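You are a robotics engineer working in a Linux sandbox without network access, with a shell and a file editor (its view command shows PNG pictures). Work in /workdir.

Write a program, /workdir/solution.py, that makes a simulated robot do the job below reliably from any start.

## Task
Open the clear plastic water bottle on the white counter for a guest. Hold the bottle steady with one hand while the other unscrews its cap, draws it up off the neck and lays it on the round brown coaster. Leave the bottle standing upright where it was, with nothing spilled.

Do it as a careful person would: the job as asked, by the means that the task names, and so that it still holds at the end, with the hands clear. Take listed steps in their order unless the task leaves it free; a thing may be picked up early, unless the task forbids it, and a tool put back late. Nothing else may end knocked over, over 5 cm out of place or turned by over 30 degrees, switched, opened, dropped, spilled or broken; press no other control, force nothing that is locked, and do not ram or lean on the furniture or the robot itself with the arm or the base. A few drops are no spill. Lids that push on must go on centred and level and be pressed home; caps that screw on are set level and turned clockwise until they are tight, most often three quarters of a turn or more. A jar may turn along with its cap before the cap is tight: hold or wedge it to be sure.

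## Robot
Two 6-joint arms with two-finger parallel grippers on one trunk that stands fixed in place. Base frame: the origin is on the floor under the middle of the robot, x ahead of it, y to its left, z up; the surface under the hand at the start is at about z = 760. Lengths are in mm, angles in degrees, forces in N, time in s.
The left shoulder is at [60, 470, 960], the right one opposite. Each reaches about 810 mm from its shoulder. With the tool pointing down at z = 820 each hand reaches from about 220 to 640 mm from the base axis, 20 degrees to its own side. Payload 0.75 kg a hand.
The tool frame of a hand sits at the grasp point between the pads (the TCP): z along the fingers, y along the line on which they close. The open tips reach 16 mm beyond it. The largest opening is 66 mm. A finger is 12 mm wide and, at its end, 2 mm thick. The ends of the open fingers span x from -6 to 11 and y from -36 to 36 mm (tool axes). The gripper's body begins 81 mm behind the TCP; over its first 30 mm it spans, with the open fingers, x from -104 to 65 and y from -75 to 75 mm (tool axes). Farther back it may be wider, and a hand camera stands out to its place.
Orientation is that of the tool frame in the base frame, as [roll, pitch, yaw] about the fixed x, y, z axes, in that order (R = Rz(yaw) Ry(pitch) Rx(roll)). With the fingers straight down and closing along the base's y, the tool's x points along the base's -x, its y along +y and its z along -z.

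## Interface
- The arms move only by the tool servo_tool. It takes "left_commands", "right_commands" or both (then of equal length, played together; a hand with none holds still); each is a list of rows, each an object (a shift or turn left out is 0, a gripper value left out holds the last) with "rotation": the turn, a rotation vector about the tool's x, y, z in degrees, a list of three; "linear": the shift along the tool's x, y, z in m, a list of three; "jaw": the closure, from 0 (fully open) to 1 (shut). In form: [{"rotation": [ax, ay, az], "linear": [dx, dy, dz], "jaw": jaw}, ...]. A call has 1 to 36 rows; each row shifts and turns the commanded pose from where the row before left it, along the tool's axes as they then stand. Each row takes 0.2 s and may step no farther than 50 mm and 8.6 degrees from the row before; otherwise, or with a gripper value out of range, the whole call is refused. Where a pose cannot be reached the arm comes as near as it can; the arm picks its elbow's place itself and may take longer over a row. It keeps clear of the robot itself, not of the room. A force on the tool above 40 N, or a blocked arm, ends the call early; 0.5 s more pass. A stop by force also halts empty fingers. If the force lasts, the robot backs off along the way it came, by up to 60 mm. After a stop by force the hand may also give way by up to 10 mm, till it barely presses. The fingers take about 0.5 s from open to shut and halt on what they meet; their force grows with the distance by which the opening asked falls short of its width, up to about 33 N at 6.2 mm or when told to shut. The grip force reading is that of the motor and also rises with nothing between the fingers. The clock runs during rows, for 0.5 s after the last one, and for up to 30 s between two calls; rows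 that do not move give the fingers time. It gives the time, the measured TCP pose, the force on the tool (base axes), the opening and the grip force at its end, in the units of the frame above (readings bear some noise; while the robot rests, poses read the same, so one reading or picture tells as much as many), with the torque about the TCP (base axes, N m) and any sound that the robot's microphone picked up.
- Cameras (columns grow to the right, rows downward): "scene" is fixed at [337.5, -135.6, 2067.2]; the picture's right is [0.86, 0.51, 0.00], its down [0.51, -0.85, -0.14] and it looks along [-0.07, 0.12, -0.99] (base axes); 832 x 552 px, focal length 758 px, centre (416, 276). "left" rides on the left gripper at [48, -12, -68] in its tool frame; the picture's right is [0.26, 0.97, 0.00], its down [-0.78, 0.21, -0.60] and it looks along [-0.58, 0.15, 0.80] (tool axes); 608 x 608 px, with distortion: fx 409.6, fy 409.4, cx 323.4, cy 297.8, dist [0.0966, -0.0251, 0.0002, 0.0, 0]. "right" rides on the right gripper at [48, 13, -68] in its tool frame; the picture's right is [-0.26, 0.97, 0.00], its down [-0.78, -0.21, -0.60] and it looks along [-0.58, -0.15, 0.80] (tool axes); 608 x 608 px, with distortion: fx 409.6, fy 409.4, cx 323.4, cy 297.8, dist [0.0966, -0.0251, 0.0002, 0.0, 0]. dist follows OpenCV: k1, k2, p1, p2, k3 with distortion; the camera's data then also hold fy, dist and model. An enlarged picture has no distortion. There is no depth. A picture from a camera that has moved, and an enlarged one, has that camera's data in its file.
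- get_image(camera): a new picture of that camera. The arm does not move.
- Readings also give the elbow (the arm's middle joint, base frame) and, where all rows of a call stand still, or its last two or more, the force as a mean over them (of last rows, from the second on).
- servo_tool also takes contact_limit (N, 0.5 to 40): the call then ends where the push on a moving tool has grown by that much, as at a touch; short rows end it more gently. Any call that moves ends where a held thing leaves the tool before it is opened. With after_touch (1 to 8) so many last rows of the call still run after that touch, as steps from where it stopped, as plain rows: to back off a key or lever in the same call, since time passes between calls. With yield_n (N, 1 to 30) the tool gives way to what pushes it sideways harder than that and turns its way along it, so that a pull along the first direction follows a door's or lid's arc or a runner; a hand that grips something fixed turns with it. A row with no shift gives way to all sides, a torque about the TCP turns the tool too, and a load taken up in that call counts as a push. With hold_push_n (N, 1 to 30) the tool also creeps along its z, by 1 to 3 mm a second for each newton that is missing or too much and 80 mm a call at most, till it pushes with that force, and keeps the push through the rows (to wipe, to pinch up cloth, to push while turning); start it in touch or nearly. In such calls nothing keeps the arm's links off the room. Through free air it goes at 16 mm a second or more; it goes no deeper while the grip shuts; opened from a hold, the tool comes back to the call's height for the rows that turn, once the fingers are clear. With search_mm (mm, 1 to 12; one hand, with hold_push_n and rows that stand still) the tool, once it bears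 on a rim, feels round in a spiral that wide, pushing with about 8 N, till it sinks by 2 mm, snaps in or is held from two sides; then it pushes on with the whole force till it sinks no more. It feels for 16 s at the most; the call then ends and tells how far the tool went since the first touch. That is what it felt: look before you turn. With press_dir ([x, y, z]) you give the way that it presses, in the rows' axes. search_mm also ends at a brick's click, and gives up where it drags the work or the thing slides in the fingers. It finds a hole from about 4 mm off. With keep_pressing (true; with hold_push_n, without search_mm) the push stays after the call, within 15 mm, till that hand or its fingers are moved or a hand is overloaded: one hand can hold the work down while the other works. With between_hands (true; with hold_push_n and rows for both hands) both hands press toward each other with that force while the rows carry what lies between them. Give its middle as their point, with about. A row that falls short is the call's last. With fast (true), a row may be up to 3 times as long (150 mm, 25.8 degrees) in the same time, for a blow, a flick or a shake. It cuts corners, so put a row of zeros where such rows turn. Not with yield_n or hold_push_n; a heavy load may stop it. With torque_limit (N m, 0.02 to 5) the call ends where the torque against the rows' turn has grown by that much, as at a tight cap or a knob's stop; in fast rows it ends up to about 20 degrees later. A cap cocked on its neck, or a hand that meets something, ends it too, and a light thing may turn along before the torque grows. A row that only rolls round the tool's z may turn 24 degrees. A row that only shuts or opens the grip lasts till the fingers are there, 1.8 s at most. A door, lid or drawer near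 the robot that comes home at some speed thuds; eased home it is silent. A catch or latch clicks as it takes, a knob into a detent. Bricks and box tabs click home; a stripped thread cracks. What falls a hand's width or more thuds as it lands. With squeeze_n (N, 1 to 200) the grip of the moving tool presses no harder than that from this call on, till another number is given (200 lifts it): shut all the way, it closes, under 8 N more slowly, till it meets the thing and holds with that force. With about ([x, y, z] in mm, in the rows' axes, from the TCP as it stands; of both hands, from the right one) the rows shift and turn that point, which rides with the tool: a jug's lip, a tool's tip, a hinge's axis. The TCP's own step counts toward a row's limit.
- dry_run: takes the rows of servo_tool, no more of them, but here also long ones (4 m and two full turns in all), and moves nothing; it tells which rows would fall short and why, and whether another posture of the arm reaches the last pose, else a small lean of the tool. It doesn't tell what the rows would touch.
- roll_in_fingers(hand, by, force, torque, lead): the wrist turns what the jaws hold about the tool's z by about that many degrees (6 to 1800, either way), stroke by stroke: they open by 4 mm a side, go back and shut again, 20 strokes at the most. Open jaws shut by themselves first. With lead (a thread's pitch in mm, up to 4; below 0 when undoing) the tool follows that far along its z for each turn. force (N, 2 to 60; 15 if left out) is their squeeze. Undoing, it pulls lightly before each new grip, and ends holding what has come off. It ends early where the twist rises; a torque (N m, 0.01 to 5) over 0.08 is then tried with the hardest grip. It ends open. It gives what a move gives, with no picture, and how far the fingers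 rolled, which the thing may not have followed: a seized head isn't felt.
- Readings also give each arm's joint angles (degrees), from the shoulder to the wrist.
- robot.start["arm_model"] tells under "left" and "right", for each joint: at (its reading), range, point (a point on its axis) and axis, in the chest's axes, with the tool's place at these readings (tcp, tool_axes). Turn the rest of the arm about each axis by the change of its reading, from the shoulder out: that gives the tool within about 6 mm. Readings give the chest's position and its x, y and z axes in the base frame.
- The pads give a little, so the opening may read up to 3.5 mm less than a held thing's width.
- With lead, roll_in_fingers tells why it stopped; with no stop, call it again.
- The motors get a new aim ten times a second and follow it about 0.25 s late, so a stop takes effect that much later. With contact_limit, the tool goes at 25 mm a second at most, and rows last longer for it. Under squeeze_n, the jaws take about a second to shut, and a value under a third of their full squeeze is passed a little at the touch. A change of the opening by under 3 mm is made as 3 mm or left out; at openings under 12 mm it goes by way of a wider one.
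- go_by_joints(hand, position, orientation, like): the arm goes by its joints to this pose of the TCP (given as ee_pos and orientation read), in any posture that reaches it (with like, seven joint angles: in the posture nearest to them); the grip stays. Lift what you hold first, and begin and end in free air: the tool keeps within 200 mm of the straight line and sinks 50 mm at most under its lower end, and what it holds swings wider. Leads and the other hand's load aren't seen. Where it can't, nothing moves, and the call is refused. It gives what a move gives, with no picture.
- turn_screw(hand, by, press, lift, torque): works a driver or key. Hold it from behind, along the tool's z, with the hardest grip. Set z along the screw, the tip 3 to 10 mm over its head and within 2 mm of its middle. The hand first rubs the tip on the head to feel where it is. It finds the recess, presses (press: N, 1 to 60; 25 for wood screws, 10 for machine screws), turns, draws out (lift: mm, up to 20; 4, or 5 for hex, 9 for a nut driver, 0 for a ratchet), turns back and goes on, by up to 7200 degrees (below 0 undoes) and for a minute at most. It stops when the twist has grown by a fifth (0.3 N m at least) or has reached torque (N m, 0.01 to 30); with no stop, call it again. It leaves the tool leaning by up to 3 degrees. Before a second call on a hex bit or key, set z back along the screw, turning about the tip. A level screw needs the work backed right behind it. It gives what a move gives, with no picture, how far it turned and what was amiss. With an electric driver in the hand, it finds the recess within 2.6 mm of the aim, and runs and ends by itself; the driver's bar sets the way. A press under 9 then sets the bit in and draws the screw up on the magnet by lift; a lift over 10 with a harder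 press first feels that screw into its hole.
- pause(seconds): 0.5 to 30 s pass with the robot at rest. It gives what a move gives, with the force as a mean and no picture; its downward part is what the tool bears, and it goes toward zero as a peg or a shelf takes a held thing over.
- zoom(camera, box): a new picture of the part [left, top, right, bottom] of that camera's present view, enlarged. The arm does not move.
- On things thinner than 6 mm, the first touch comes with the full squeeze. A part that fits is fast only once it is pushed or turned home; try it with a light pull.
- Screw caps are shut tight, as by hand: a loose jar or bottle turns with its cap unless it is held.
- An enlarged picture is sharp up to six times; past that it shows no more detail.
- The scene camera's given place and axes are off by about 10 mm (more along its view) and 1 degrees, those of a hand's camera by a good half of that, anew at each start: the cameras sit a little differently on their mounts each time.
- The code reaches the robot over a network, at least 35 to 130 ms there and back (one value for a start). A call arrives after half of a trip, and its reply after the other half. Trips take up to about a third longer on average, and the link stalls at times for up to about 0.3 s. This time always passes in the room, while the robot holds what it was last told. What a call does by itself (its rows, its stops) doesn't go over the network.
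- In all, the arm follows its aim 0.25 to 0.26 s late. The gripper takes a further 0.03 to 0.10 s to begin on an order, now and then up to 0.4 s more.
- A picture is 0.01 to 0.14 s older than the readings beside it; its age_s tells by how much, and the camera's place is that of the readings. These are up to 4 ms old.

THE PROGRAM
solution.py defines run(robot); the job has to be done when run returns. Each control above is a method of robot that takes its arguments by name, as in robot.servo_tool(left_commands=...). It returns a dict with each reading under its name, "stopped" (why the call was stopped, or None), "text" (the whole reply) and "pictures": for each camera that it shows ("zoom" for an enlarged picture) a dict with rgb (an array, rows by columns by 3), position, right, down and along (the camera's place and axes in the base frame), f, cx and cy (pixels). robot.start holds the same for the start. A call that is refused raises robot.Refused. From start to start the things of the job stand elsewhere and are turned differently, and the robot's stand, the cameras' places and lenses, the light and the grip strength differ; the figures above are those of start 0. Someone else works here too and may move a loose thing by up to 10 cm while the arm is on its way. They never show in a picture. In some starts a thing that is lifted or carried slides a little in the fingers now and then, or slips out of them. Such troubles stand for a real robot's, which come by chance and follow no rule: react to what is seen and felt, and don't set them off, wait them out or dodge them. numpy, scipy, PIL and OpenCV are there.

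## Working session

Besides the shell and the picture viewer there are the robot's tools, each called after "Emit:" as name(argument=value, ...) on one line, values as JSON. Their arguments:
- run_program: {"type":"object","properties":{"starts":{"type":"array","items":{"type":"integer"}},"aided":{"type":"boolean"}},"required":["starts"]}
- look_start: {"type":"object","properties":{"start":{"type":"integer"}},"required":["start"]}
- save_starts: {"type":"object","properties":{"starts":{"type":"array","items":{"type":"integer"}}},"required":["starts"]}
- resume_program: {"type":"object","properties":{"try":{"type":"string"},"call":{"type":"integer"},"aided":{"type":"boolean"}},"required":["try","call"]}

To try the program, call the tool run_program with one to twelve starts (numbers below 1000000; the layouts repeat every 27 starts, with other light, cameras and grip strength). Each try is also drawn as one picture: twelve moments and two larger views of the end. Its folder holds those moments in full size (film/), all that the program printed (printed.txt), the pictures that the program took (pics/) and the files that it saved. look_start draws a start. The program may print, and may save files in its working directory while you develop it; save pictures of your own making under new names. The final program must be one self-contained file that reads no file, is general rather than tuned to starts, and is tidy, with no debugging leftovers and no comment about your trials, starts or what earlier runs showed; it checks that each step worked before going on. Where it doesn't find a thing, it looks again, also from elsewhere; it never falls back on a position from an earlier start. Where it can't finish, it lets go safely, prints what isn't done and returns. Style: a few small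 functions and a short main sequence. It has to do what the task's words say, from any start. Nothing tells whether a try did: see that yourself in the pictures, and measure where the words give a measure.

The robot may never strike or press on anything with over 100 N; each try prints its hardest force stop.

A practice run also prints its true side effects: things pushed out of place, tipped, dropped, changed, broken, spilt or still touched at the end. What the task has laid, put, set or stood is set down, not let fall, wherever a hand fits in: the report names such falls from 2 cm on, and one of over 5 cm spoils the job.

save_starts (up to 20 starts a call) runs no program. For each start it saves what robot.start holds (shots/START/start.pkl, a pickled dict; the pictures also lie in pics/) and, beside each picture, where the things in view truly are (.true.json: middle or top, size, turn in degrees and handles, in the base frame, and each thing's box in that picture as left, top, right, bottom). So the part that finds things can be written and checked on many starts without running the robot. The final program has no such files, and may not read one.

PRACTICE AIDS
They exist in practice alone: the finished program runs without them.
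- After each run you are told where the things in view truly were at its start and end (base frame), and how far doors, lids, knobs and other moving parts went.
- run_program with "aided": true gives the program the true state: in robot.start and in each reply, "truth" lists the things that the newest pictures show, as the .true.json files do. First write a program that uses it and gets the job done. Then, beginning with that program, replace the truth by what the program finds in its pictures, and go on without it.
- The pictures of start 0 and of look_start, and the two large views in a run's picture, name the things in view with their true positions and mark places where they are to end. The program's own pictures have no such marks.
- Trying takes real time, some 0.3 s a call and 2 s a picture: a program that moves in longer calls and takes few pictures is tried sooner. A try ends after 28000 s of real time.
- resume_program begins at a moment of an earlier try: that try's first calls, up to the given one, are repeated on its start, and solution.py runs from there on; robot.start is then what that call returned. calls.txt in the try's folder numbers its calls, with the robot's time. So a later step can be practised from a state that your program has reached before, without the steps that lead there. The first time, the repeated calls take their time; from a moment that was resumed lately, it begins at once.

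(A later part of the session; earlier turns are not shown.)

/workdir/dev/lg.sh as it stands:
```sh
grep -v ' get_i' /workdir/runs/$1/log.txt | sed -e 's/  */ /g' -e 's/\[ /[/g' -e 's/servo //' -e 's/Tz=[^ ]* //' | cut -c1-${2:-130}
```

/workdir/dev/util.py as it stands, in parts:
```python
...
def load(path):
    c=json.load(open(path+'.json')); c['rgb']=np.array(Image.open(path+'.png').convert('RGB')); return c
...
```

```bash
cd /workdir && sh dev/lg.sh 021_start1094 230 | sed -n 1,150p
```

```text
2 zoom scene | w [415 138 866] y43 t0 | l [415 138 970] y43 t0 5.01 times; it has an f, cx and cy of its own
 # fit_cap ([400.7 142.3 977.2], [1.4 0.4 0. ], 0.00237)
 # fit_cap ([410.5 138.4 1005.8], [1.5 1. 0. ], 0.00702)
 # find_cap [400.3 142.5 976. ]
 # fit_rim ([266.2 -272.6 770.1], 1)
 # find_coaster [264.6 -274. 766. ]
 # survey ([400.3 142.5 976. ], [264.6 -274. 766. ])
 # share_out (left, right)
3 go_by left t=4 p=[330.7 249. 1083.9] F=[10 -6 -1] o=66.0 g=0.0 | w [415 138 866] y43 t0 | l [415 138 970] y43 t0 
 # plan_swing (50, [40.9 50.9 60.9 70.9 80.9])
4 rx13 (l z1083.6 w66.0) t=8 p=[340.4 36.7 1030.1] F=[6 14 3] o=66.0 g=0.0 | w [415 138 866] y43 t0 | l [415 138 970] y43 t0 
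 # fit_cap ([418. 158. 991.9], [1. -1.7 0. ], 0.0066)
 # fit_cap ([418. 158. 991.9], [1. -1.7 0. ], 0.0066)
6 lx2 t=9 p=[356.9 241.5 1092.3] F=[-10 2 1] o=66.0 g=0.1 (r z1030.2 w66.0) | w [415 138 866] y43 t0 | l [415 138 970] y43 t0 
 # plan_swing (60, [40.3 50.3 60.3 70.3 80.3])
7 rx2 (l z1092.7 w66.0) t=10 p=[352.2 41.8 1037.4] F=[9 18 -1] o=66.0 g=0.0 | w [415 138 866] y43 t0 | l [415 138 970] y43 t0 
 # fit_cap ([421.2 150. 994.4], [1.7 -3.2 0. ], 0.00691)
 # fit_cap ([421.2 150. 994.4], [1.8 -3.1 0. ], 0.00695)
9 lx1 t=10 p=[365.2 235. 1090.1] F=[-9 6 0] o=66.0 g=0.0 (r z1037.6 w66.0) | w [415 138 866] y43 t0 | l [415 138 970] y43 t0 
10 lx5 t=12 p=[374.7 223.5 977.6] F=[2 0 7] o=66.0 g=0.1 (r z1037.7 w66.0) | w [415 138 866] y43 t0 | l [415 138 970] y43 t0 
 # fit_cap ([404.3 125.8 975.9], [-0.5 0. 0. ], 0.00244)
 # fit_cap ([404.3 125.8 975.9], [-0.5 0. 0. ], 0.00244)
12 lx10 t=15 p=[376.2 165. 920.9] F=[-6 6 6] o=66.0 g=0.1 (r z1038.3 w66.0) | w [415 138 866] y43 t0 | l [415 138 970] y43 t0 
13 lx1 t=16 p=[381.8 157.5 921.9] F=[-6 6 4] o=66.0 g=0.1 (r z1038.4 w66.0) | w [415 138 866] y43 t0 | l [415 138 970] y43 t0 
 # fit_cap ([404.3 128.1 977.5], [0.3 1. 0. ], 0.00433)
 # fit_cap ([404.3 128.1 977.4], [0.3 1.1 0. ], 0.0051)
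15 lx5 t=17 p=[402.8 129. 927.6] F=[-7 7 6] o=66.0 g=0.1 (r z1038.7 w66.0) | w [415 138 866] y43 t0 | l [415 138 970] y43 t0 
 # fit_cap ([405.3 128.3 976.9], [2.1 2. 0. ], 0.00488)
 # fit_cap ([405.4 128. 976.9], [3.4 2.5 0. ], 0.00735)
17 lx2 jaw=1.00 t=18 p=[404. 129.1 928.2] F=[-4 5 6] o=43.0 g=28.6 (r z1038.9 w66.0) | w [414 137 867] y44 t0 | l [414 137 970] y44 t0 
 # plan_swing (60, [34.8 47.3 59.8 72.3 84.8])
18 rx5 (l z928.2 w43.0) t=20 p=[357.5 100.8 1033.4] F=[-5 -17 0] o=66.0 g=0.0 | w [414 137 867] y44 t0 | l [414 137 970] y44 t0 
20 rx1 (l z928.2 w43.0) t=21 p=[354.8 112. 1017.3] F=[-5 -19 -2] o=66.0 g=0.1 | w [414 137 867] y44 t0 | l [414 137 970] y44 t0 
 # fit_cap ([407.1 143.9 973.8], [-0.8 -0.9 0. ], 0.00311)
 # fit_cap ([407.2 144. 973.8], [-0.8 -0.9 0. ], 0.00309)
22 rx2 (l z928.2 w43.0) t=22 p=[377.3 125.7 987.7] F=[-8 -21 1] o=66.0 g=0.1 | w [414 137 867] y44 t0 | l [414 137 970] y44 t0 
 # fit_cap ([408.6 143.4 978.6], [-0.3 -1.3 0. ], 0.00247)
 # fit_cap ([408.6 143.4 978.6], [-0.3 -1.3 0. ], 0.00247)
24 rx3 (l z928.0 w43.0) t=23 p=[384.1 123.3 967.9] F=[7 22 -4] o=66.0 g=0.0 | w [414 137 867] y44 t1 | l [414 136 970] y44 t1 
 # fit_cap ([408.1 142.5 984.1], [1.2 -2. 0. ], 0.00267)
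 # fit_cap ([408.1 142.5 984.1], [1.2 -2. 0. ], 0.00267)
26 rx3 (l z928.9 w43.0) t=25 p=[391.4 119.8 973.1] F=[13 26 0] o=66.0 g=0.1 | w [411 133 867] y42 t2 | l [408 129 971] y42 t2 
 # fit_cap ([406.5 132.6 991.1], [3.9 -5. 0. ], 0.00213)
 # fit_cap ([406.5 132.6 991.2], [4.1 -5.1 0. ], 0.00207)
28 rx3 (l z929.3 w42.1) t=26 p=[393.6 113.3 976.8] F=[-8 -8 -2] o=66.0 g=0.0 | w [412 134 867] y44 t0 | l [412 133 970] y44 t0 
 # fit_cap ([416.5 134.1 992.1], [5. -4.2 0. ], 0.00257)
 # fit_cap ([416.5 134.1 992.1], [5.1 -4.2 0. ], 0.00263)
30 rx3 (l z929.3 w42.1) t=27 p=[400.6 111.6 987.9] F=[-14 -16 0] o=66.0 g=0.1 | w [412 134 867] y44 t0 | l [413 134 970] y44 t0 
 # fit_cap ([414.3 114.8 992.8], [33.8 25.6 0. ], 0.0355)
 # fit_cap ([417.6 134.5 990.7], [5.8 -4.4 0. ], 0.00231)
32 rx9 (l z930.6 w40.9) t=30 p=[381.1 123.1 993.4] F=[-6 -20 0] o=66.0 g=0.1 | w [415 137 867] y45 t1 | l [416 137 970] y45 t1 
33 rx4 (l z930.6 w40.9) t=31 p=[398.7 138.4 978.9] F=[-9 -21 0] o=66.0 g=0.0 | w [415 137 867] y45 t1 | l [416 137 970] y45 t1 
 # fit_cap ([412.1 142.4 980.1], [0.2 -2.5 0. ], 0.00271)
 # fit_cap ([412.3 142.5 980.1], [0.2 -2.6 0. ], 0.00298)
35 rx6 (l z930.6 w40.9) t=33 p=[404.7 137. 980.1] F=[-9 -21 0] o=66.0 g=0.1 | w [415 136 867] y45 t0 | l [415 136 970] y45 t0 
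 # fit_cap ([410.7 140.7 980. ], [0.1 -2. 0. ], 0.00235)
 # fit_cap ([410.9 140.8 980.1], [0.3 -2.1 0. ], 0.00267)
37 rx6 (l z930.5 w40.9) t=35 p=[403.5 135.3 980.5] F=[-8 -22 0] o=66.0 g=0.0 | w [414 136 867] y45 t0 | l [415 136 970] y45 t0 
 # fit_cap ([410.6 140.7 980. ], [0.3 -2.2 0. ], 0.00289)
 # fit_cap ([410.8 140.7 980. ], [0.4 -2.3 0. ], 0.00319)
39 rx2 jaw=1.00 (l z930.6 w40.9) t=36 p=[403.6 136.4 981.2] F=[-8 -18 1] o=30.6 g=29.2 | w [414 136 867] y45 t0 | l [415 136 970] y45 t0 
40 rx15 (l z932.1 w40.2) t=39 p=[404.2 122. 991.9] F=[7 19 -3] o=30.6 g=28.8 | w [411 132 867] y45 t3 | l [407 128 971] y72 t3 right hand out of reach, approached as far as the arm can: row 9 (row 9: the arm can't take that pose f
41 rx2 jaw=0.00 (l z931.9 w40.2) t=40 p=[403.8 120.7 988.4] F=[6 16 -4] o=65.8 g=0.0 | w [413 134 867] y46 t1 | l [413 132 971] y73 t1 
42 rx3 (l z931.9 w40.2) t=41 p=[393.8 101.8 991.9] F=[8 20 -4] o=65.8 g=0.0 | w [413 134 867] y46 t1 | l [413 133 971] y74 t1 
43 rx5 (l z931.9 w40.2) t=42 p=[393.5 101.3 991.8] F=[8 16 -5] o=65.8 g=0.0 | w [413 134 867] y46 t1 | l [413 133 971] y74 t1 right hand out of reach, approached as far as the arm can: row 1 (row 1: the arm can't take that pose fr
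44 rx8 (l z931.9 w40.2) t=44 p=[398.6 133. 1003.9] F=[-8 -19 0] o=65.8 g=0.0 | w [413 134 867] y46 t1 | l [413 133 971] y74 t1 
 # fit_cap ([409.1 137. 980.9], [0.6 -1.5 0. ], 0.00288)
 # fit_cap ([409.1 137. 980.9], [0.6 -1.5 0. ], 0.00305)
46 rx6 (l z931.9 w40.2) t=46 p=[402.4 132.6 984.1] F=[-8 -22 -2] o=65.8 g=0.1 | w [414 135 867] y46 t1 | l [413 133 971] y74 t1 
 # fit_cap ([408.2 137.7 980.4], [0.8 -1.8 0. ], 0.00218)
 # fit_cap ([408.2 137.7 980.4], [0.8 -1.8 0. ], 0.00218)
48 rx6 (l z931.9 w40.2) t=48 p=[400.8 132.6 979.4] F=[-8 -21 0] o=65.8 g=0.1 | w [414 135 867] y46 t1 | l [413 133 971] y74 t1 
 # fit_cap ([408.8 137.9 979.9], [1. -2.2 0. ], 0.0022)
 # fit_cap ([408.8 137.9 979.9], [1. -2.2 0. ], 0.0022)
50 rx2 jaw=1.00 (l z932.1 w40.2) t=49 p=[401.1 133.1 979.5] F=[-6 -13 1] o=30.6 g=29.2 | w [414 135 867] y46 t1 | l [413 133 971] y74 t1 
51 rx15 (l z933.7 w39.6) t=52 p=[399.4 119. 990.7] F=[6 21 -4] o=30.6 g=28.8 | w [409 130 868] y44 t4 | l [404 124 972] y103 t4 right hand out of reach, approached as far as the arm can: row 9 (row 9: the arm can't take that pose 
52 rx2 jaw=0.00 (l z933.4 w39.1) t=53 p=[400.7 116.8 988.6] F=[4 15 -2] o=65.5 g=0.1 | w [413 134 867] y46 t1 | l [413 132 971] y104 t1 
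53 rx3 (l z933.4 w39.1) t=54 p=[390.3 96.7 990.2] F=[7 19 -4] o=65.5 g=0.1 | w [413 134 867] y46 t1 | l [413 132 971] y104 t1 
54 rx5 (l z933.4 w39.1) t=56 p=[386.1 116.4 1018.7] F=[-6 -18 2] o=65.5 g=0.0 | w [413 134 867] y46 t1 | l [413 132 971] y104 t1 
55 rx6 (l z933.4 w39.1) t=57 p=[406.7 128.5 983. ] F=[-8 -21 0] o=65.5 g=0.0 | w [414 134 867] y46 t1 | l [413 133 971] y104 t1 
 # fit_cap ([408.2 136.7 981.1], [1.3 -2. 0. ], 0.00283)
 # fit_cap ([408.2 136.7 981.1], [1.3 -2. 0. ], 0.00283)
57 rx6 (l z933.4 w39.1) t=59 p=[402.3 134.1 979.5] F=[-9 -21 0] o=65.5 g=0.1 | w [414 134 867] y46 t1 | l [413 133 971] y104 t1 
 # fit_cap ([409. 137.6 980.8], [1.1 -2.6 0. ], 0.00293)
 # fit_cap ([409.1 137.7 980.8], [1.1 -2.5 0. ], 0.00268)
59 rx6 (l z933.4 w39.1) t=61 p=[400.2 131.9 980.3] F=[-8 -21 1] o=65.5 g=0.0 | w [414 134 867] y46 t1 | l [413 133 971] y104 t1 
 # fit_cap ([408.3 137.8 980.5], [1.1 -2.2 0. ], 0.00252)
 # fit_cap ([408.3 137.8 980.5], [1.1 -2.2 0. ], 0.00252)
61 rx2 jaw=1.00 (l z933.4 w39.1) t=62 p=[401. 132.9 980.7] F=[-6 -14 0] o=30.4 g=29.1 | w [414 134 867] y46 t1 | l [414 133 971] y104 t1 
62 rx15 (l z934.9 w38.6) t=65 p=[395.6 119. 990.6] F=[6 18 -5] o=30.6 g=29.5 | w [409 129 868] y44 t4 | l [403 123 972] y133 t5 right hand out of reach, approached as far as the arm can: row 9 (row 9: the arm can't take that pose 
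63 rx2 jaw=0.00 (l z934.8 w38.0) t=66 p=[394.9 117.5 987.1] F=[4 16 -4] o=66.0 g=0.1 | w [414 134 867] y45 t1 | l [413 133 971] y135 t1 
64 rx3 (l z934.7 w38.0) t=68 p=[384.3 98.9 992.5] F=[6 19 -5] o=66.0 g=0.1 | w [414 134 867] y46 t0 | l [413 133 971] y135 t0 
65 rx5 (l z934.7 w38.0) t=69 p=[389. 112.1 1018.8] F=[-6 -17 0] o=66.0 g=0.0 | w [414 134 867] y46 t0 | l [414 133 971] y135 t0 
66 rx6 (l z934.7 w38.0) t=71 p=[414.1 120.5 982.1] F=[-9 -19 2] o=66.0 g=0.1 | w [414 134 867] y46 t0 | l [414 133 971] y135 t0 
 # fit_cap ([407.5 136.3 980.2], [0.6 -2.1 0. ], 0.00199)
 # fit_cap ([407.6 136.4 980.2], [0.5 -1.9 0. ], 0.00204)
68 rx6 (l z934.7 w38.0) t=73 p=[411.6 140.7 980.5] F=[-10 -24 -1] o=66.0 g=0.1 | w [414 134 867] y46 t0 | l [414 134 971] y135 t0 
 # fit_cap ([409.1 138.2 982.2], [3.7 -8.1 0. ], 0.0319)
 # fit_cap ([409.5 138.1 982.2], [0.8 -2.1 0. ], 0.00257)
70 rx7 (l z934.7 w38.0) t=75 p=[397.3 141.4 981. ] F=[-9 -24 -1] o=66.0 g=0.0 | w [414 134 867] y46 t0 | l [414 133 971] y135 t0 
 # fit_cap ([408.9 138.8 981.3], [3.8 -7.9 0. ], 0.0391)
 # fit_cap ([409.8 139.1 981.4], [0.4 -2.2 0. ], 0.00285)
72 rx7 (l z934.7 w38.0) t=77 p=[396.2 132.1 979.5] F=[-8 -20 0] o=66.0 g=0.2 | w [414 134 867] y46 t0 | l [414 133 971] y135 t0 
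 # fit_cap ([408.4 139. 980.5], [0.4 -2.3 0. ], 0.00227)
 # fit_cap ([408.7 139.1 980.5], [0.5 -2.5 0. ], 0.00264)
74 rx6 (l z934.7 w38.0) t=79 p=[401.3 129.4 978.5] F=[-8 -20 1] o=66.0 g=0.1 | w [414 134 867] y46 t0 | l [414 134 971] y135 t0 
 # fit_cap ([408.9 138.4 979.9], [0. -2. 0.], 0.00217)
 # fit_cap ([408.9 138.4 979.9], [0. -2. 0.], 0.00217)
76 rx6 (l z934.7 w38.0) t=81 p=[403.4 132.5 978.8] F=[-8 -20 1] o=66.0 g=0.0 | w [414 134 867] y46 t0 | l [414 134 971] y135 t0 
 # fit_cap ([409. 138.4 980.9], [0.3 -2.3 0. ], 0.00238)
 # fit_cap ([409. 138.4 980.9], [0.3 -2.3 0. ], 0.00238)
78 rx6 (l z934.7 w38.0) t=82 p=[400.7 135. 980.1] F=[-9 -22 0] o=66.0 g=0.0 | w [414 134 867] y46 t0 | l [414 134 971] y135 t0 
 # fit_cap ([408.9 138.5 980.7], [0.2 -2.4 0. ], 0.00212)
 # fit_cap ([409. 138.5 980.8], [0.3 -2.5 0. ], 0.00243)
80 rx2 jaw=1.00 (l z934.8 w38.0) t=84 p=[402.5 134.9 979.8] F=[-9 -21 1] o=30.4 g=29.0 | w [414 135 867] y46 t0 | l [414 134 971] y135 t0 
81 rx15 (l z937.0 w37.5) t=87 p=[403.6 113.3 990. ] F=[-9 -5 -2] o=30.6 g=28.8 | w [407 127 868] y43 t5 | l [400 121 973] y-171 t5 
82 rx2 jaw=0.00 (l z936.9 w36.6) t=88 p=[403.8 112.8 989.7] F=[-7 -9 1] o=66.0 g=0.1 | w [414 134 867] y45 t0 | l [414 134 972] y-168 t0 
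83 rx3 (l z936.9 w36.6) t=90 p=[401.7 94.5 979.3] F=[12 18 -4] o=66.0 g=0.0 | w [414 134 867] y45 t0 | l [414 134 972] y-168 t0 
84 rx9 (l z936.9 w36.6) t=92 p=[399.9 121.3 1020.8] F=[-6 -19 0] o=66.0 g=0.1 | w [414 134 867] y45 t0 | l [414 134 972] y-168 t0 
85 rx7 (l z936.9 w36.6) t=94 p=[410.6 131.8 981.5] F=[-9 -19 1] o=66.0 g=0.1 | w [414 134 866] y45 t0 | l [414 134 972] y-168 t0 
 # fit_cap ([409.2 137.1 981.4], [0.4 -2.2 0. ], 0.00201)
 # fit_cap ([409.2 137.1 981.4], [0.4 -2.2 0. ], 0.00201)
87 rx6 (l z936.9 w36.6) t=96 p=[404.2 139.4 978.4] F=[-9 -23 -1] o=66.0 g=0.0 | w [414 134 866] y45 t0 | l [414 134 972] y-168 t0 
 # fit_cap ([409.2 138.1 982.3], [4.9 -9.4 0. ], 0.0336)
 # fit_cap ([410.3 138.6 982.4], [0.4 -1.8 0. ], 0.00227)
89 rx7 (l z936.9 w36.6) t=98 p=[398. 136.5 981.6] F=[-8 -23 -1] o=66.0 g=0.0 | w [414 134 867] y45 t0 | l [414 134 972] y-169 t0 
 # fit_cap ([410.3 139.9 981.8], [2.2 -6. 0. ], 0.0346)
 # fit_cap ([410.1 139.4 981.7], [0.5 -1.8 0. ], 0.00257)
91 rx6 (l z936.9 w36.6) t=100 p=[399.7 130.9 979.6] F=[-8 -21 1] o=66.0 g=0.0 | w [414 133 867] y45 t0 | l [414 133 972] y-169 t0 
 # fit_cap ([409.5 139. 980.6], [-0.1 -1.8 0. ], 0.00203)
 # fit_cap ([409.5 139. 980.6], [-0.1 -1.8 0. ], 0.00203)
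93 rx6 (l z936.9 w36.6) t=102 p=[402.8 131. 978.8] F=[-7 -21 1] o=66.0 g=0.1 | w [414 133 867] y45 t0 | l [414 133 972] y-169 t0 
 # fit_cap ([409.4 138.4 980.8], [-0.1 -2.1 0. ], 0.00217)
 # fit_cap ([409.4 138.4 980.8], [-0.1 -2.1 0. ], 0.00217)
95 rx6 (l z936.9 w36.6) t=104 p=[403.5 132.2 979.2] F=[-9 -20 0] o=66.0 g=0.0 | w [414 133 866] y45 t0 | l [414 133 972] y-169 t0 
 # fit_cap ([408.9 138. 981.3], [-0.6 -1.7 0. ], 0.00193)
 # fit_cap ([409.6 138.1 981.6], [0.5 -2.6 0. ], 0.00268)
97 rx2 jaw=1.00 (l z936.9 w36.6) t=105 p=[402.8 133.8 979.4] F=[-8 -18 2] o=30.1 g=28.3 | w [414 133 867] y45 t0 | l [414 133 972] y-168 t0 
98 rx15 (l z938.5 w36.1) t=108 p=[398.8 119.4 990.3] F=[11 22 -1] o=30.4 g=29.0 | w [409 128 868] y43 t4 | l [402 123 973] y-139 t4 right hand out of reach, approached as far as the arm can: row 10 (row 10: the arm can't take that
99 rx15 hold_push_n=2 (l z939.1 w35.9) t=111 p=[396.7 117.9 990.8] F=[8 12 -10] o=30.4 g=29.0 | w [408 126 868] y43 t5 | l [400 121 973] y-138 t5 
100 rx2 jaw=0.00 (l z938.5 w35.2) t=112 p=[394.2 118.4 992.4] F=[2 2 -9] o=66.0 g=0.0 | w [414 133 867] y45 t0 | l [414 133 972] y-136 t0 
101 rx3 (l z938.5 w35.2) t=113 p=[383.8 102.8 1009.2] F=[11 19 -1] o=66.0 g=0.0 | w [414 133 867] y45 t0 | l [414 133 972] y-136 t0 
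102 rx5 (l z938.5 w35.2) t=115 p=[393.1 108.4 1020.8] F=[-5 -17 1] o=66.0 g=0.1 | w [414 133 867] y45 t0 | l [414 133 972] y-136 t0 
103 rx7 (l z938.5 w35.2) t=117 p=[419.6 115.3 984.4] F=[-8 -15 2] o=66.0 g=0.0 | w [414 133 867] y45 t0 | l [414 133 972] y-136 t0 
 # fit_cap ([407.1 135. 979.8], [-1. -1.1 0. ], 0.00201)
 # fit_cap ([407.2 135. 979.8], [-0.9 -1.1 0. ], 0.00218)
105 rx5 (l z938.5 w35.2) t=119 p=[424.7 140.2 977.9] F=[-11 -23 -2] o=66.0 g=0.1 | w [415 133 867] y45 t0 | l [414 133 972] y-136 t0 
 # fit_cap ([411. 136.2 984.8], [1.7 -3. 0. ], 0.00304)
 # fit_cap ([410.8 136.3 984.3], [-0. -3.6 0. ], 0.00701)
107 rx7 (l z938.5 w35.2) t=121 p=[404. 152.9 980.6] F=[-5 -9 1] o=66.0 g=0.0 | w [415 133 867] y45 t0 | l [414 133 972] y-136 t0 right hand out of reach, approached as far as the arm can: row 7 (row 7: the arm is stretched; short 
```

```bash
cd /workdir && grep -n "out of reach" runs/021_start1094/log.txt | sed -e 's/  */ /g' | sed -e 's/.*| l \[[^]]*\] //' | cut -c1-600; echo; sh dev/lg.sh 021_start1094 200 | sed -n 150,420p | grep -v fit_cap
```

```text
y72 t3 right hand out of reach, approached as far as the arm can: row 9 (row 9: the arm can't take that pose from this posture; short by 5.0 mm and 4.0 degrees)
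y74 t1 right hand out of reach, approached as far as the arm can: row 1 (row 1: the arm can't take that pose from this posture; short by 4.0 mm and 5.0 degrees)
y103 t4 right hand out of reach, approached as far as the arm can: row 9 (row 9: the arm can't take that pose from this posture; short by 4.0 mm and 3.0 degrees)
y133 t5 right hand out of reach, approached as far as the arm can: row 9 (row 9: the arm can't take that pose from this posture; short by 4.0 mm and 2.0 degrees)
y-139 t4 right hand out of reach, approached as far as the arm can: row 10 (row 10: the arm can't take that pose from this posture; short by 3.0 mm and 2.0 degrees)
y-136 t0 right hand out of reach, approached as far as the arm can: row 7 (row 7: the arm is stretched; short by 6.0 mm and 0.0 degrees)
y-105 t2 right hand out of reach, approached as far as the arm can: row 9 (row 9: the arm can't take that pose from this posture; short by 4.0 mm and 2.0 degrees)
y-74 t2 right hand out of reach, approached as far as the arm can: row 9 (row 9: the arm can't take that pose from this posture; short by 4.0 mm and 2.0 degrees)
y-37 t2 right hand out of reach, approached as far as the arm can: row 9 (row 9: the arm can't take that pose from this posture; short by 3.0 mm and 2.0 degrees)

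107 rx7 (l z938.5 w35.2) t=121 p=[404. 152.9 980.6] F=[-5 -9 1] o=66.0 g=0.0 | w [415 133 867] y45 t0 | l [414 133 972] y-136 t0 right hand out of reach, approached as far as the arm can: row 7 (row 7
109 rx7 (l z938.4 w35.2) t=123 p=[393.5 143.9 991.9] F=[-8 -23 -1] o=66.0 g=0.1 | w [415 133 867] y45 t0 | l [414 133 972] y-136 t0 
111 rx7 (l z938.4 w35.2) t=125 p=[391.8 130. 979.3] F=[-8 -21 2] o=66.0 g=0.0 | w [414 133 867] y45 t0 | l [414 133 972] y-136 t0 
113 rx6 (l z938.4 w35.2) t=127 p=[398.7 123.2 975. ] F=[-7 -19 3] o=66.0 g=0.1 | w [415 133 866] y45 t0 | l [414 133 972] y-136 t0 
115 rx6 (l z938.4 w35.2) t=128 p=[405.2 121. 972.6] F=[-8 -17 3] o=66.0 g=0.1 | w [415 133 866] y45 t0 | l [415 133 972] y-136 t0 
 # TROUBLE the right hand does not settle at its grip
117 rx2 jaw=0.00 (l z938.4 w35.2) t=130 p=[405.4 121.3 972.6] F=[-7 -16 2] o=66.0 g=0.1 | w [415 133 866] y45 t0 | l [415 133 972] y-136 t0 
118 rx8 (l z938.4 w35.2) t=132 p=[354.1 82. 1005.5] F=[7 18 -5] o=66.0 g=0.1 | w [415 133 866] y45 t0 | l [415 133 972] y-136 t0 
119 rx4 (l z938.4 w35.2) t=133 p=[345.3 75.3 1086.5] F=[2 1 -8] o=66.0 g=0.1 | w [415 133 866] y45 t0 | l [415 133 972] y-136 t0 
120 go_by right t=135 p=[286.5 -43.6 1072.7] F=[-11 -18 -10] o=66.0 g=0.0 | w [415 133 866] y45 t0 | l [415 133 972] y-136 t0 
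121 lx2 jaw=0.00 t=136 p=[404.4 126.5 930.9] F=[1 -3 2] o=66.0 g=0.0 (r z1073.1 w66.0) | w [415 133 866] y45 t0 | l [415 133 972] y-136 t0 
122 lx8 t=139 p=[366.1 184. 953.2] F=[8 -6 -10] o=66.0 g=0.0 (r z1073.2 w66.0) | w [415 133 866] y45 t0 | l [415 133 972] y-136 t0 
124 lx6 t=140 p=[365.4 183.9 1088.6] F=[2 -1 -10] o=66.0 g=0.0 (r z1073.3 w66.0) | w [415 133 866] y45 t0 | l [415 133 972] y-136 t0 
125 go_by left t=144 p=[299.8 294.4 1167.2] F=[-8 7 -12] o=66.0 g=0.1 | w [415 133 866] y45 t0 | l [415 133 972] y-136 t0 
127 zoom scene | w [415 133 866] y45 t0 | l [415 133 972] y-136 t0 5.01 times; it has an f, cx and cy of its own
 # find_cap [399.2 137.8 976. ]
 # fit_rim ([266.4 -272.5 770.6], 1)
 # find_coaster [264.6 -274. 766. ]
 # survey ([399.2 137.8 976. ], [264.6 -274. 766. ])
 # share_out (left, right)
128 go_by left t=148 p=[329.6 244.7 1084.4] F=[9 -6 1] o=66.0 g=0.0 | w [415 133 866] y45 t0 | l [415 133 972] y-136 t0 
 # plan_swing (50, [35.8 48.3 60.8 73.3 85.8])
129 rx13 (l z1084.3 w66.0) t=151 p=[338.7 32.1 1024.6] F=[9 16 1] o=66.0 g=0.0 | w [415 133 866] y45 t0 | l [415 133 972] y-136 t0 
131 lx2 t=152 p=[357.2 236.2 1090.3] F=[-10 2 0] o=66.0 g=0.1 (r z1024.4 w66.0) | w [415 133 866] y45 t0 | l [415 133 972] y-136 t0 
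 # plan_swing (60, [35.2 47.7 60.2 72.7 85.2])
132 rx3 (l z1090.8 w66.0) t=154 p=[349.2 35.8 1037.4] F=[8 17 -1] o=66.0 g=0.1 | w [415 133 866] y45 t0 | l [415 133 972] y-136 t0 
134 lx1 t=154 p=[366.3 229.6 1090.7] F=[-10 2 -1] o=66.0 g=0.0 (r z1037.6 w66.0) | w [415 133 866] y45 t0 | l [415 133 972] y-136 t0 
135 lx5 t=156 p=[375.3 220.9 977.6] F=[3 0 7] o=66.0 g=0.0 (r z1037.9 w66.0) | w [415 133 866] y45 t0 | l [415 133 972] y-136 t0 
137 lx10 t=158 p=[375. 159.3 925. ] F=[-6 6 5] o=66.0 g=0.1 (r z1038.2 w66.0) | w [415 133 866] y45 t0 | l [415 133 972] y-136 t0 
138 lx1 t=159 p=[380.6 154.8 926.6] F=[-6 6 5] o=66.0 g=0.2 (r z1038.4 w66.0) | w [415 133 866] y45 t0 | l [415 133 972] y-136 t0 
140 lx5 t=161 p=[401.8 124.2 927.4] F=[-8 8 5] o=66.0 g=0.1 (r z1038.7 w66.0) | w [415 133 866] y45 t0 | l [415 133 972] y-136 t0 
142 lx6 t=163 p=[403.9 125.5 928. ] F=[-8 7 4] o=66.0 g=0.1 (r z1039.0 w66.0) | w [415 133 866] y45 t0 | l [415 133 972] y-136 t0 
144 lx2 jaw=1.00 t=164 p=[404.3 125.2 927.8] F=[-6 6 3] o=43.0 g=28.3 (r z1039.4 w66.0) | w [415 133 867] y45 t0 | l [415 133 972] y-136 t0 
 # plan_swing (60, [34.5 47. 59.5 72. 84.5])
145 rx5 (l z927.8 w43.0) t=166 p=[359.2 97.2 1033.3] F=[-6 -17 0] o=66.0 g=0.1 | w [415 133 867] y45 t0 | l [415 133 972] y-136 t0 
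147 rx1 (l z928.2 w43.0) t=167 p=[355.5 107.6 1020. ] F=[-5 -19 -2] o=66.0 g=0.1 | w [415 133 867] y45 t0 | l [415 133 972] y-136 t0 
149 rx2 (l z928.2 w43.0) t=168 p=[377.1 120.7 988.6] F=[-6 -20 0] o=66.0 g=0.0 | w [415 133 867] y45 t0 | l [415 132 972] y-136 t0 
151 rx3 (l z928.2 w43.0) t=169 p=[383.4 119. 968.9] F=[7 20 -5] o=66.0 g=0.0 | w [415 133 867] y45 t0 | l [415 132 972] y-136 t0 
153 rx3 (l z928.6 w43.0) t=170 p=[391.9 114.5 974.7] F=[12 25 -2] o=66.0 g=0.1 | w [411 129 867] y44 t2 | l [409 126 973] y-137 t2 
155 rx3 (l z928.3 w43.0) t=172 p=[393.1 108.3 979. ] F=[-7 -7 -1] o=66.0 g=0.0 | w [411 128 867] y44 t1 | l [412 128 972] y-136 t1 
157 rx3 (l z928.3 w43.0) t=173 p=[400.8 106.6 989.5] F=[-12 -15 1] o=66.0 g=0.1 | w [411 128 867] y44 t1 | l [412 128 972] y-136 t1 
159 rx9 (l z928.4 w42.8) t=175 p=[381.7 118.7 993. ] F=[-6 -18 1] o=66.0 g=0.0 | w [414 131 867] y45 t1 | l [416 132 972] y-136 t1 
160 rx4 (l z928.4 w42.8) t=177 p=[400. 133.5 976.6] F=[-8 -21 0] o=66.0 g=0.0 | w [414 131 867] y45 t1 | l [416 131 972] y-136 t1 
162 rx6 (l z928.4 w42.8) t=179 p=[404.6 129.6 979.6] F=[-9 -21 0] o=66.0 g=0.1 | w [414 130 867] y45 t0 | l [415 131 972] y-136 t0 
164 rx2 jaw=1.00 (l z928.5 w42.8) t=180 p=[404. 131. 979.9] F=[-8 -18 0] o=30.6 g=29.2 | w [414 131 867] y45 t1 | l [415 130 972] y-136 t1 
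165 rx15 (l z928.9 w42.8) t=182 p=[407.2 117.8 991. ] F=[14 22 -1] o=30.6 g=28.9 | w [410 126 867] y44 t2 | l [408 123 973] y-105 t2 right hand out of reach, approached as far as the arm can: row 9 (r
166 rx15 hold_push_n=2 (l z928.9 w42.8) t=186 p=[405.6 116. 990.8] F=[5 10 -13] o=30.6 g=29.1 | w [407 124 867] y43 t2 | l [407 121 973] y-105 t2 
167 rx2 jaw=0.00 (l z928.8 w42.6) t=187 p=[405.7 115.4 995.9] F=[3 2 -8] o=65.5 g=0.0 | w [410 127 867] y45 t2 | l [413 127 973] y-104 t2 
168 rx3 (l z928.8 w42.6) t=188 p=[394.5 97.6 1012.7] F=[11 19 0] o=65.5 g=0.0 | w [410 127 867] y45 t2 | l [413 127 973] y-104 t2 
169 rx5 (l z928.8 w42.6) t=190 p=[386. 114.4 1019.5] F=[-6 -20 -1] o=65.5 g=0.1 | w [411 127 867] y45 t2 | l [413 127 973] y-104 t2 
170 rx6 (l z928.8 w42.6) t=192 p=[403.8 123.7 981.1] F=[-8 -20 0] o=65.5 g=0.1 | w [411 127 867] y45 t2 | l [413 127 973] y-104 t2 
172 rx6 (l z928.8 w42.6) t=193 p=[401.5 128.2 978.9] F=[-8 -21 0] o=65.5 g=0.0 | w [411 127 867] y45 t1 | l [413 127 973] y-104 t1 
174 rx2 jaw=1.00 (l z928.8 w42.6) t=195 p=[402.3 128.2 978.9] F=[-6 -12 2] o=30.4 g=28.8 | w [411 127 867] y45 t1 | l [414 127 973] y-104 t2 
175 rx15 (l z929.3 w42.6) t=197 p=[402.6 114.9 989.8] F=[12 22 -3] o=30.4 g=29.2 | w [407 123 867] y43 t2 | l [405 119 973] y-74 t2 right hand out of reach, approached as far as the arm can: row 9 (ro
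176 rx15 hold_push_n=2 (l z929.3 w42.6) t=201 p=[400.9 113.3 989.7] F=[7 11 -12] o=30.1 g=28.6 | w [405 122 867] y43 t3 | l [403 117 974] y-73 t3 
177 rx2 jaw=0.00 (l z929.5 w42.3) t=202 p=[398.8 113.6 994.7] F=[1 6 -8] o=66.0 g=0.0 | w [410 126 867] y45 t2 | l [413 127 973] y-66 t2 
178 rx3 (l z929.6 w42.1) t=203 p=[388.7 96.4 1011.5] F=[11 19 -2] o=66.0 g=0.0 | w [410 127 867] y45 t2 | l [414 127 973] y-66 t2 
179 rx5 (l z929.6 w42.1) t=204 p=[389.3 108.8 1019.3] F=[-5 -18 0] o=66.0 g=0.1 | w [410 127 867] y45 t2 | l [414 127 973] y-66 t2 
180 rx7 (l z929.6 w42.1) t=206 p=[405.9 114.9 979.3] F=[-8 -18 0] o=66.0 g=0.0 | w [410 127 867] y45 t2 | l [414 127 973] y-66 t2 
182 rx5 (l z929.8 w42.1) t=208 p=[410.1 127.5 978.6] F=[-8 -21 0] o=66.0 g=0.1 | w [410 127 867] y45 t2 | l [414 127 973] y-66 t2 
184 rx6 (l z929.8 w42.1) t=210 p=[402.7 132.1 983.4] F=[-8 -22 0] o=66.0 g=0.1 | w [410 127 867] y45 t2 | l [414 128 973] y-66 t2 
186 rx6 (l z929.8 w42.1) t=212 p=[399.3 128.9 980.7] F=[-8 -21 0] o=66.0 g=0.2 | w [410 127 867] y45 t2 | l [414 127 973] y-66 t2 
188 rx6 (l z929.8 w42.1) t=214 p=[399.8 126.3 979.6] F=[-8 -19 0] o=66.0 g=0.1 | w [410 127 867] y45 t2 | l [414 128 973] y-66 t2 
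190 rx2 jaw=1.00 (l z929.8 w42.1) t=215 p=[400.2 127. 979.8] F=[-5 -12 1] o=30.6 g=28.5 | w [411 127 867] y45 t2 | l [414 128 973] y-66 t2 
191 rx15 (l z929.6 w42.1) t=217 p=[398.9 114.7 990.7] F=[13 26 -4] o=30.6 g=29.1 | w [407 122 867] y44 t1 | l [405 121 974] y-37 t2 right hand out of reach, approached as far as the arm can: row 9 (ro
192 rx15 hold_push_n=2 (l z930.2 w42.1) t=221 p=[397.1 113.3 993.1] F=[6 8 -12] o=30.6 g=28.6 | w [406 121 867] y44 t2 | l [403 119 976] y-37 t3 
193 rx2 jaw=0.00 (l z930.1 w41.9) t=222 p=[392.9 115.2 997.3] F=[5 8 -8] o=65.5 g=0.0 | w [412 127 867] y45 t1 | l [413 128 973] y-40 t1 
194 rx3 (l z930.1 w41.9) t=223 p=[382.9 98.2 1013.2] F=[10 19 -1] o=65.5 g=0.1 | w [412 127 867] y45 t1 | l [413 128 973] y-40 t1 
195 rx5 (l z930.1 w41.9) t=225 p=[389.3 101. 1020.2] F=[-5 -17 0] o=65.5 g=0.0 | w [412 127 867] y45 t1 | l [413 128 973] y-40 t1 
196 rx7 (l z930.1 w41.9) t=227 p=[412.6 103.4 988.6] F=[-7 -14 5] o=65.5 g=0.0 | w [412 127 867] y45 t1 | l [414 128 973] y-40 t2 
198 rx5 (l z930.1 w41.9) t=228 p=[427. 125. 967.3] F=[-8 -21 0] o=65.5 g=0.1 | w [412 127 867] y45 t1 | l [414 128 973] y-44 t1 
200 rx8 (l z930.1 w41.9) t=231 p=[420.8 149.6 982. ] F=[-11 -28 -3] o=65.5 g=0.1 | w [412 127 867] y46 t1 | l [414 128 973] y-44 t1 
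202 rx8 (l z930.6 w41.6) t=233 p=[401.5 155.5 988.2] F=[-6 -22 0] o=66.0 g=1.7 | w [416 130 867] y47 t3 | l [418 134 974] y-48 t3 
204 rx8 (l z930.6 w41.6) t=235 p=[377.5 144.7 983.8] F=[-8 -24 -1] o=65.5 g=0.0 | w [413 126 867] y46 t2 | l [221 352 777] y-8 t92 heard: thud
206 rx8 (l z930.6 w41.6) t=238 p=[381.4 113.6 983.6] F=[-7 -18 1] o=65.5 g=0.1 | w [413 126 867] y46 t2 | l [189 358 772] y173 t80 
208 rx7 (l z930.9 w41.6) t=240 p=[411.9 96. 979.8] F=[-8 -17 2] o=65.5 g=0.0 | w [414 128 867] y46 t2 | l [189 358 772] y174 t81 
 # TROUBLE the right hand does not settle at its grip
210 rx2 jaw=0.00 (l z930.9 w41.6) t=241 p=[412.2 96.5 980.1] F=[-8 -15 2] o=65.5 g=0.0 | w [414 128 867] y46 t2 | l [189 358 772] y174 t81 
211 rx8 (l z930.9 w41.6) t=243 p=[362.8 62.2 1013.6] F=[7 18 -4] o=65.5 g=0.1 | w [414 128 867] y46 t2 | l [189 358 772] y174 t81 
212 rx4 (l z930.9 w41.6) t=244 p=[368.2 62.2 1086. ] F=[0 2 -8] o=65.5 g=0.1 | w [414 128 867] y46 t2 | l [189 358 772] y174 t81 
213 go_by right t=247 p=[285.8 -43.2 1072.6] F=[-12 -21 -12] o=65.5 g=0.0 | w [414 128 867] y46 t2 | l [189 358 772] y174 t81 
214 lx2 jaw=0.00 t=249 p=[404.7 121.6 931.4] F=[-1 0 3] o=65.5 g=0.0 (r z1073.2 w65.5) | w [413 124 866] y46 t0 | l [190 358 772] y174 t81 
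215 lx8 t=251 p=[368. 179. 956.7] F=[7 -7 -9] o=65.5 g=0.0 (r z1073.3 w65.5) | w [413 124 866] y46 t0 | l [190 358 772] y174 t81 
217 lx6 t=252 p=[367.8 179.9 1088.5] F=[1 -1 -9] o=65.5 g=0.2 (r z1073.3 w65.5) | w [413 124 866] y46 t0 | l [190 358 772] y174 t81 
218 go_by left t=256 p=[300. 294.5 1167.5] F=[-8 7 -12] o=65.5 g=0.0 | w [413 124 866] y46 t0 | l [190 358 772] y175 t82 
220 zoom scene | w [413 124 866] y46 t0 | l [190 358 772] y175 t82 4.98 times; it has an f, cx and cy of its own
 # find_cap None
 # fit_rim ([266.4 -272.5 770.7], 1)
 # find_coaster [264.6 -274. 766. ]
 # find_cap None
 # find_coaster None
 # find_cap None
 # fit_rim ([290.8 -241. 749. ], 1)
 # find_coaster [288.6 -231.8 766. ]
223 lx7 t=259 p=[280.6 326.6 1087.7] F=[9 -7 7] o=65.5 g=0.0 (r z1073.1 w65.5) | w [413 124 866] y46 t0 | l [190 358 772] y175 t82 
224 rx12 (l z1087.2 w65.5) t=262 p=[282.5 -326.8 1089.8] F=[11 7 6] o=65.5 g=0.0 | w [413 124 866] y46 t0 | l [190 358 772] y176 t83 
226 zoom scene | w [413 124 866] y46 t0 | l [190 358 772] y176 t83 4.97 times; it has an f, cx and cy of its own
 # find_cap None
 # fit_rim ([266.2 -272.7 769.9], 1)
 # find_coaster [264.7 -274. 766. ]
 # find_cap None
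 # find_coaster None
 # find_cap None
 # fit_rim ([278.4 -236.6 766.1], 1)
 # find_coaster [278.5 -236.6 766. ]
229 lx11 t=265 p=[437.7 280.8 1093. ] F=[-15 6 -10] o=65.5 g=0.1 (r z1089.5 w65.5) | w [413 124 866] y46 t0 | l [190 358 772] y176 t83 
230 rx11 (l z1093.5 w65.5) t=268 p=[435.2 -282.4 1093.9] F=[-16 -7 -10] o=65.5 g=0.1 | w [413 124 866] y46 t0 | l [190 358 772] y177 t84 
232 zoom scene | w [413 124 866] y46 t0 | l [190 358 772] y177 t84 4.97 times; it has an f, cx and cy of its own
 # find_cap None
 # fit_rim ([267.1 -272.1 772.1], 1)
 # find_coaster [264.7 -274. 766. ]
 # find_cap None
 # fit_rim ([285.6 -273.7 735.5], 1)
 # find_coaster [296.2 -231.1 766. ]
 # find_cap None
 # fit_rim ([283.5 -253.5 761. ], 0.972)
 # find_coaster [285.4 -254.5 766. ]
235 lx17 t=272 p=[232.4 131.8 1085.7] F=[-3 6 -8] o=65.5 g=0.1 (r z1094.7 w65.5) | w [413 124 866] y46 t0 | l [190 358 772] y177 t84 
236 rx17 (l z1086.5 w65.5) t=276 p=[233.3 -129.9 1086.1] F=[-4 -8 -8] o=65.5 g=0.0 | w [413 124 866] y46 t0 | l [190 358 772] y178 t85 
238 zoom scene | w [413 124 866] y46 t0 | l [190 358 772] y178 t85 4.97 times; it has an f, cx and cy of its own
 # find_cap None
 # fit_rim ([266.3 -272.6 770.2], 1)
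 # find_coaster [264.6 -274. 766. ]
 # find_cap None
 # find_coaster None
 # find_cap None
 # fit_rim ([279.8 -236.3 752.1], 1)
 # find_coaster [276.5 -232.1 766. ]
 # TROUBLE no camera shows the cap
241 rx2 jaw=0.00 (l z1086.7 w65.5) t=278 p=[233. -129.6 1086.5] F=[-3 -7 -5] o=65.5 g=0.0 | w [413 124 866] y46 t0 | l [190 358 772] y178 t85 
242 rx1 (l z1086.9 w65.5) t=279 p=[232.8 -129.9 1090.2] F=[-3 -9 -9] o=65.5 g=0.1 | w [413 124 866] y46 t0 | l [190 358 772] y178 t85 
243 go_by right t=280 p=[285.5 -43.5 1072.8] F=[-12 -20 -11] o=65.5 g=0.0 | w [413 124 866] y46 t0 | l [190 357 772] y178 t85 
244 lx2 jaw=0.00 t=281 p=[231.6 130.9 1087.2] F=[0 1 -3] o=65.5 g=0.0 (r z1073.1 w65.5) | w [413 124 866] y46 t0 | l [190 357 772] y178 t85 
245 lx1 t=282 p=[231.1 131.7 1088.9] F=[-2 6 -9] o=65.5 g=0.0 (r z1073.2 w65.5) | w [413 124 866] y46 t0 | l [190 358 772] y178 t85 
246 go_by left t=283 p=[303.7 288.7 1161.2] F=[6 -3 1] o=65.5 g=0.0 | w [413 124 866] y46 t0 | l [190 358 772] y178 t85 
248 zoom scene | w [413 124 866] y46 t0 | l [190 358 772] y178 t85 4.98 times; it has an f, cx and cy of its own
 # find_cap None
 # fit_rim ([266.3 -272.6 770.5], 1)
 # find_coaster [264.6 -274. 766. ]
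 # find_cap None
 # find_coaster None
 # find_cap None
 # fit_rim ([290.4 -241. 749.4], 1)
 # find_coaster [288.2 -232. 766. ]
251 lx7 t=285 p=[277.6 332.9 1095.6] F=[9 -6 7] o=65.5 g=0.0 (r z1073.4 w65.5) | w [413 124 866] y46 t0 | l [190 357 772] y178 t85 
252 rx12 (l z1095.0 w65.5) t=288 p=[283.4 -327.6 1089.8] F=[10 8 4] o=65.5 g=0.1 | w [413 124 866] y46 t0 | l [190 357 772] y180 t87 
254 zoom scene | w [413 124 866] y46 t0 | l [190 357 772] y180 t87 5.01 times; it has an f, cx and cy of its own
 # find_cap None
 # fit_rim ([266.2 -272.7 769.9], 1)
 # find_coaster [264.7 -274. 766. ]
 # find_cap None
 # find_coaster None
 # find_cap None
 # fit_rim ([277.9 -236.6 766.3], 1)
 # find_coaster [278. -236.5 766. ]
257 lx11 t=292 p=[436. 281.8 1091.6] F=[-16 7 -10] o=65.5 g=0.0 (r z1089.6 w65.5) | w [413 124 866] y46 t0 | l [190 357 772] y180 t87 
258 rx11 (l z1091.5 w65.5) t=294 p=[434.6 -281.7 1093.1] F=[-16 -7 -9] o=65.5 g=0.1 | w [413 124 866] y46 t0 | l [190 357 772] y180 t87 
260 zoom scene | w [413 124 866] y46 t0 | l [190 357 772] y180 t87 4.97 times; it has an f, cx and cy of its own
 # find_cap None
 # fit_rim ([267.1 -272. 772.2], 1)
 # find_coaster [264.7 -274. 766. ]
 # find_cap None
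 # fit_rim ([285.5 -273.7 735.1], 1)
 # find_coaster [296.2 -230.2 766. ]
```

```bash
cd /workdir && ls runs/021_start1094 && head -c 3000 runs/021_start1094/calls.txt; echo; for d in runs/01[5-9]_* runs/02*; do n=$(grep -c "out of reach" $d/log.txt 2>/dev/null); [ "$n" != "0" ] && echo "$d $n $(grep 'out of reach' $d/log.txt | grep -v ' dry_r' | wc -l)"; done
```

```text
calls.txt
film
film.png
log.txt
pics
printed.txt
solution.py
1 0.4 s get_image
2 0.5 s zoom
3 4.4 s go_by_joints
4 7.7 s servo_tool
5 7.7 s get_image
6 8.7 s servo_tool
7 9.7 s servo_tool
8 9.7 s get_image
9 10.5 s servo_tool
10 12.1 s servo_tool
11 12.1 s get_image
12 14.7 s servo_tool
13 15.5 s servo_tool
14 15.5 s get_image
15 17.1 s servo_tool
16 17.2 s get_image
17 18.4 s servo_tool
18 20.0 s servo_tool
19 20.1 s get_image
20 20.8 s servo_tool
21 20.9 s get_image
22 22.0 s servo_tool
23 22.0 s get_image
24 23.2 s servo_tool
25 23.3 s get_image
26 24.7 s servo_tool
27 24.7 s get_image
28 26.0 s servo_tool
29 26.1 s get_image
30 27.3 s servo_tool
31 27.3 s get_image
32 29.8 s servo_tool
33 31.1 s servo_tool
34 31.2 s get_image
35 33.0 s servo_tool
36 33.0 s get_image
37 34.8 s servo_tool
38 34.8 s get_image
39 36.2 s servo_tool
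40 38.6 s servo_tool
41 39.7 s servo_tool
42 40.9 s servo_tool
43 41.6 s servo_tool
44 43.9 s servo_tool
45 44.0 s get_image
46 45.8 s servo_tool
47 45.8 s get_image
48 47.6 s servo_tool
49 47.6 s get_image
50 49.3 s servo_tool
51 51.7 s servo_tool
52 52.8 s servo_tool
53 54.0 s servo_tool
54 55.7 s servo_tool
55 57.4 s servo_tool
56 57.4 s get_image
57 59.2 s servo_tool
58 59.3 s get_image
59 61.1 s servo_tool
60 61.1 s get_image
61 62.5 s servo_tool
62 65.4 s servo_tool
63 66.5 s servo_tool
64 67.7 s servo_tool
65 69.3 s servo_tool
66 71.0 s servo_tool
67 71.0 s get_image
68 72.9 s servo_tool
69 72.9 s get_image
70 74.9 s servo_tool
71 74.9 s get_image
72 77.0 s servo_tool
73 77.0 s get_image
74 78.8 s servo_tool
75 78.8 s get_image
76 80.6 s servo_tool
77 80.7 s get_image
78 82.5 s servo_tool
79 82.5 s get_image
80 83.7 s servo_tool
81 87.2 s servo_tool
82 88.4 s servo_tool
83 89.5 s servo_tool
84 92.3 s servo_tool
85 94.3 s servo_tool
86 94.3 s get_image
87 96.1 s servo_tool
88 96.1 s get_image
89 98.2 s servo_tool
90 98.2 s get_image
91 100.0 s servo_tool
92 100.0 s get_image
93 101.8 s servo_tool
94 101.9 s get_image
95 103.7 s servo_tool
96 103.7 s get_image
97 104.9 s servo_tool
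98 107.5 s servo_tool
99 111.0 s servo_tool
100 112.1 s servo_tool
101 113.3 s servo_tool
102 115.0 s servo_tool
103 117.1 s servo_tool
104 117.1 s get_image
105 118.7 s servo_tool
106 118.8 s get_image
107 120.8 s servo_tool
108 120.8 s get_image
109 122.8 s servo_tool
110 122.9 s get_image
111 124.8 s servo_tool
112 124.9 s get_image
113 126.7 s servo_tool
114 126.7 s get_image
115 128.5 s servo_tool
116 128.6 s get_image
117 129.6 s servo_tool
118 131.7 s servo_tool
119 133.1 s servo_tool
120 135.3 s go_by_joints
121 136.5 s servo_tool
122 138.6 s servo_tool
123 138.7 s get_image
124 140.4 s servo_tool
125 144.1 s go_by_joints
126 144.2 s get_image
127 144.2 s zoom
128 148.2 s go_by_joints
129 151.3 s servo_tool
130 151.3 s get_image
131 152.3 s servo_tool
132 153.5 s servo_tool
133 153.5 s get_image
134 154.3 s servo_tool
135 155.9 s servo_tool
136 155.9 s get_image
137 158.5 s servo_tool
138 159.3 s servo_tool
139 159.3 s get_image
140 160.9 s servo_tool
141 160.9 s get_image
142 162.7 s serv
runs/015_start13 11 11
runs/015_start14 1 1
runs/016_start13  0
runs/018_start287 1 1
runs/019_start566 8 8
runs/020_start812 1 1
runs/020_start823 17 17
runs/020_start824 1 1
runs/021_start1094 9 9
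runs/021_start1124 1 1
runs/021_start831 2 2grep: runs/016_start13/log.txt: No such file or directory
```

```bash
cd /workdir && python3 - <<'E'
import pickle,numpy as np,glob
np.set_printoptions(precision=2,suppress=True,linewidth=200)
s=pickle.load(open('shots/14/start.pkl','rb'))
m=s['arm_model']['right']
for k,v in m.items(): print(k,np.array(v))
print(s['chest position'], s['right_elbow'], s['right_joint angles'])
E
cat /tmp/t.py; ls dev; grep -h "plan_swing" runs/01[78]_*/log.txt | awk '{print $3}' | sort | uniq -c
```

```text
at [ 0.05 -3.88  0.   98.97  0.13 85.49 -0.22]
range [[-175.  175.]
 [-104.   70.]
 [   0.    0.]
 [   2.  178.]
 [-175.  175.]
 [-105.  126.]
 [-175.  175.]]
point [[  60.  -470.   -48.1]
 [  60.  -470.     0. ]
 [  60.  -470.     0. ]
 [  99.1 -470.   303.3]
 [ 298.3 -469.8  285.6]
 [ 397.9 -469.7  276.7]
 [ 396.9 -469.5  172. ]]
axis [[ 0.    0.    1.  ]
 [-0.    1.    0.  ]
 [ 0.    0.    0.  ]
 [-0.    1.    0.  ]
 [ 1.    0.   -0.09]
 [-0.    1.    0.  ]
 [-0.01  0.   -1.  ]]
slides [False False False False False False False]
tcp [ 396.  -469.3   77. ]
tool_axes [[-1.   -0.    0.01]
 [-0.    1.    0.  ]
 [-0.01  0.   -1.  ]]
[0.0, 0.0, 960.1] [99.0, -470.1, 1263.1] [0.1, -3.9, 0.0, 99.0, 0.1, 85.5, -0.2]
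exec(open('/workdir/dev/main.py').read())
import pickle,json,glob
for s in range(27):
    st=pickle.load(open(f'/workdir/shots/{s}/start.pkl','rb')); T={}
    for j in glob.glob(f'/workdir/shots/{s}/pics/*.true.json'):
        d=json.load(open(j)); d=d if isinstance(d,list) else d.get('things',d)
        for t in d: T[t['name']]=np.array(t.get('centre',[0,0,0]))
    arms=[Arm(None,k,st) for k in('left','right')]
    cap=at_height(T['water bottle'],976); co=at_height(T['coaster'],766)
    rng=np.random.default_rng(0); L=0
    for _ in range(30):
        e=np.append(rng.normal(0,15,2),0); L+=share_out(arms,cap+e+np.append(rng.normal(0,8,2),0),co+e)[1].side=='left'
    print(s,share_out(arms,cap,co)[1].side,[len(list(ways(a,co+13*UP,cap,40))) for a in arms],L,end=' | ')
base.py
callpic.py
coaster.py
e1.py
e2.py
e3.py
e4.py
e5.py
e6.py
ed.py
fing.py
fing2.py
fitsheet.py
hov.py
inject.py
lg.sh
lib.py
main.py
main_v1.py
mk.sh
mki.sh
modes.py
off.pkl
picof.py
plan.py
pulls.py
reach.py
replay.py
sheet.py
slide.py
spy.py
tail.py
truth.pkl
util.py
     43 (30,
      4 (35,
     10 (40,
      2 (45,
      1 (50,
     10 (55,
      2 (60,
```

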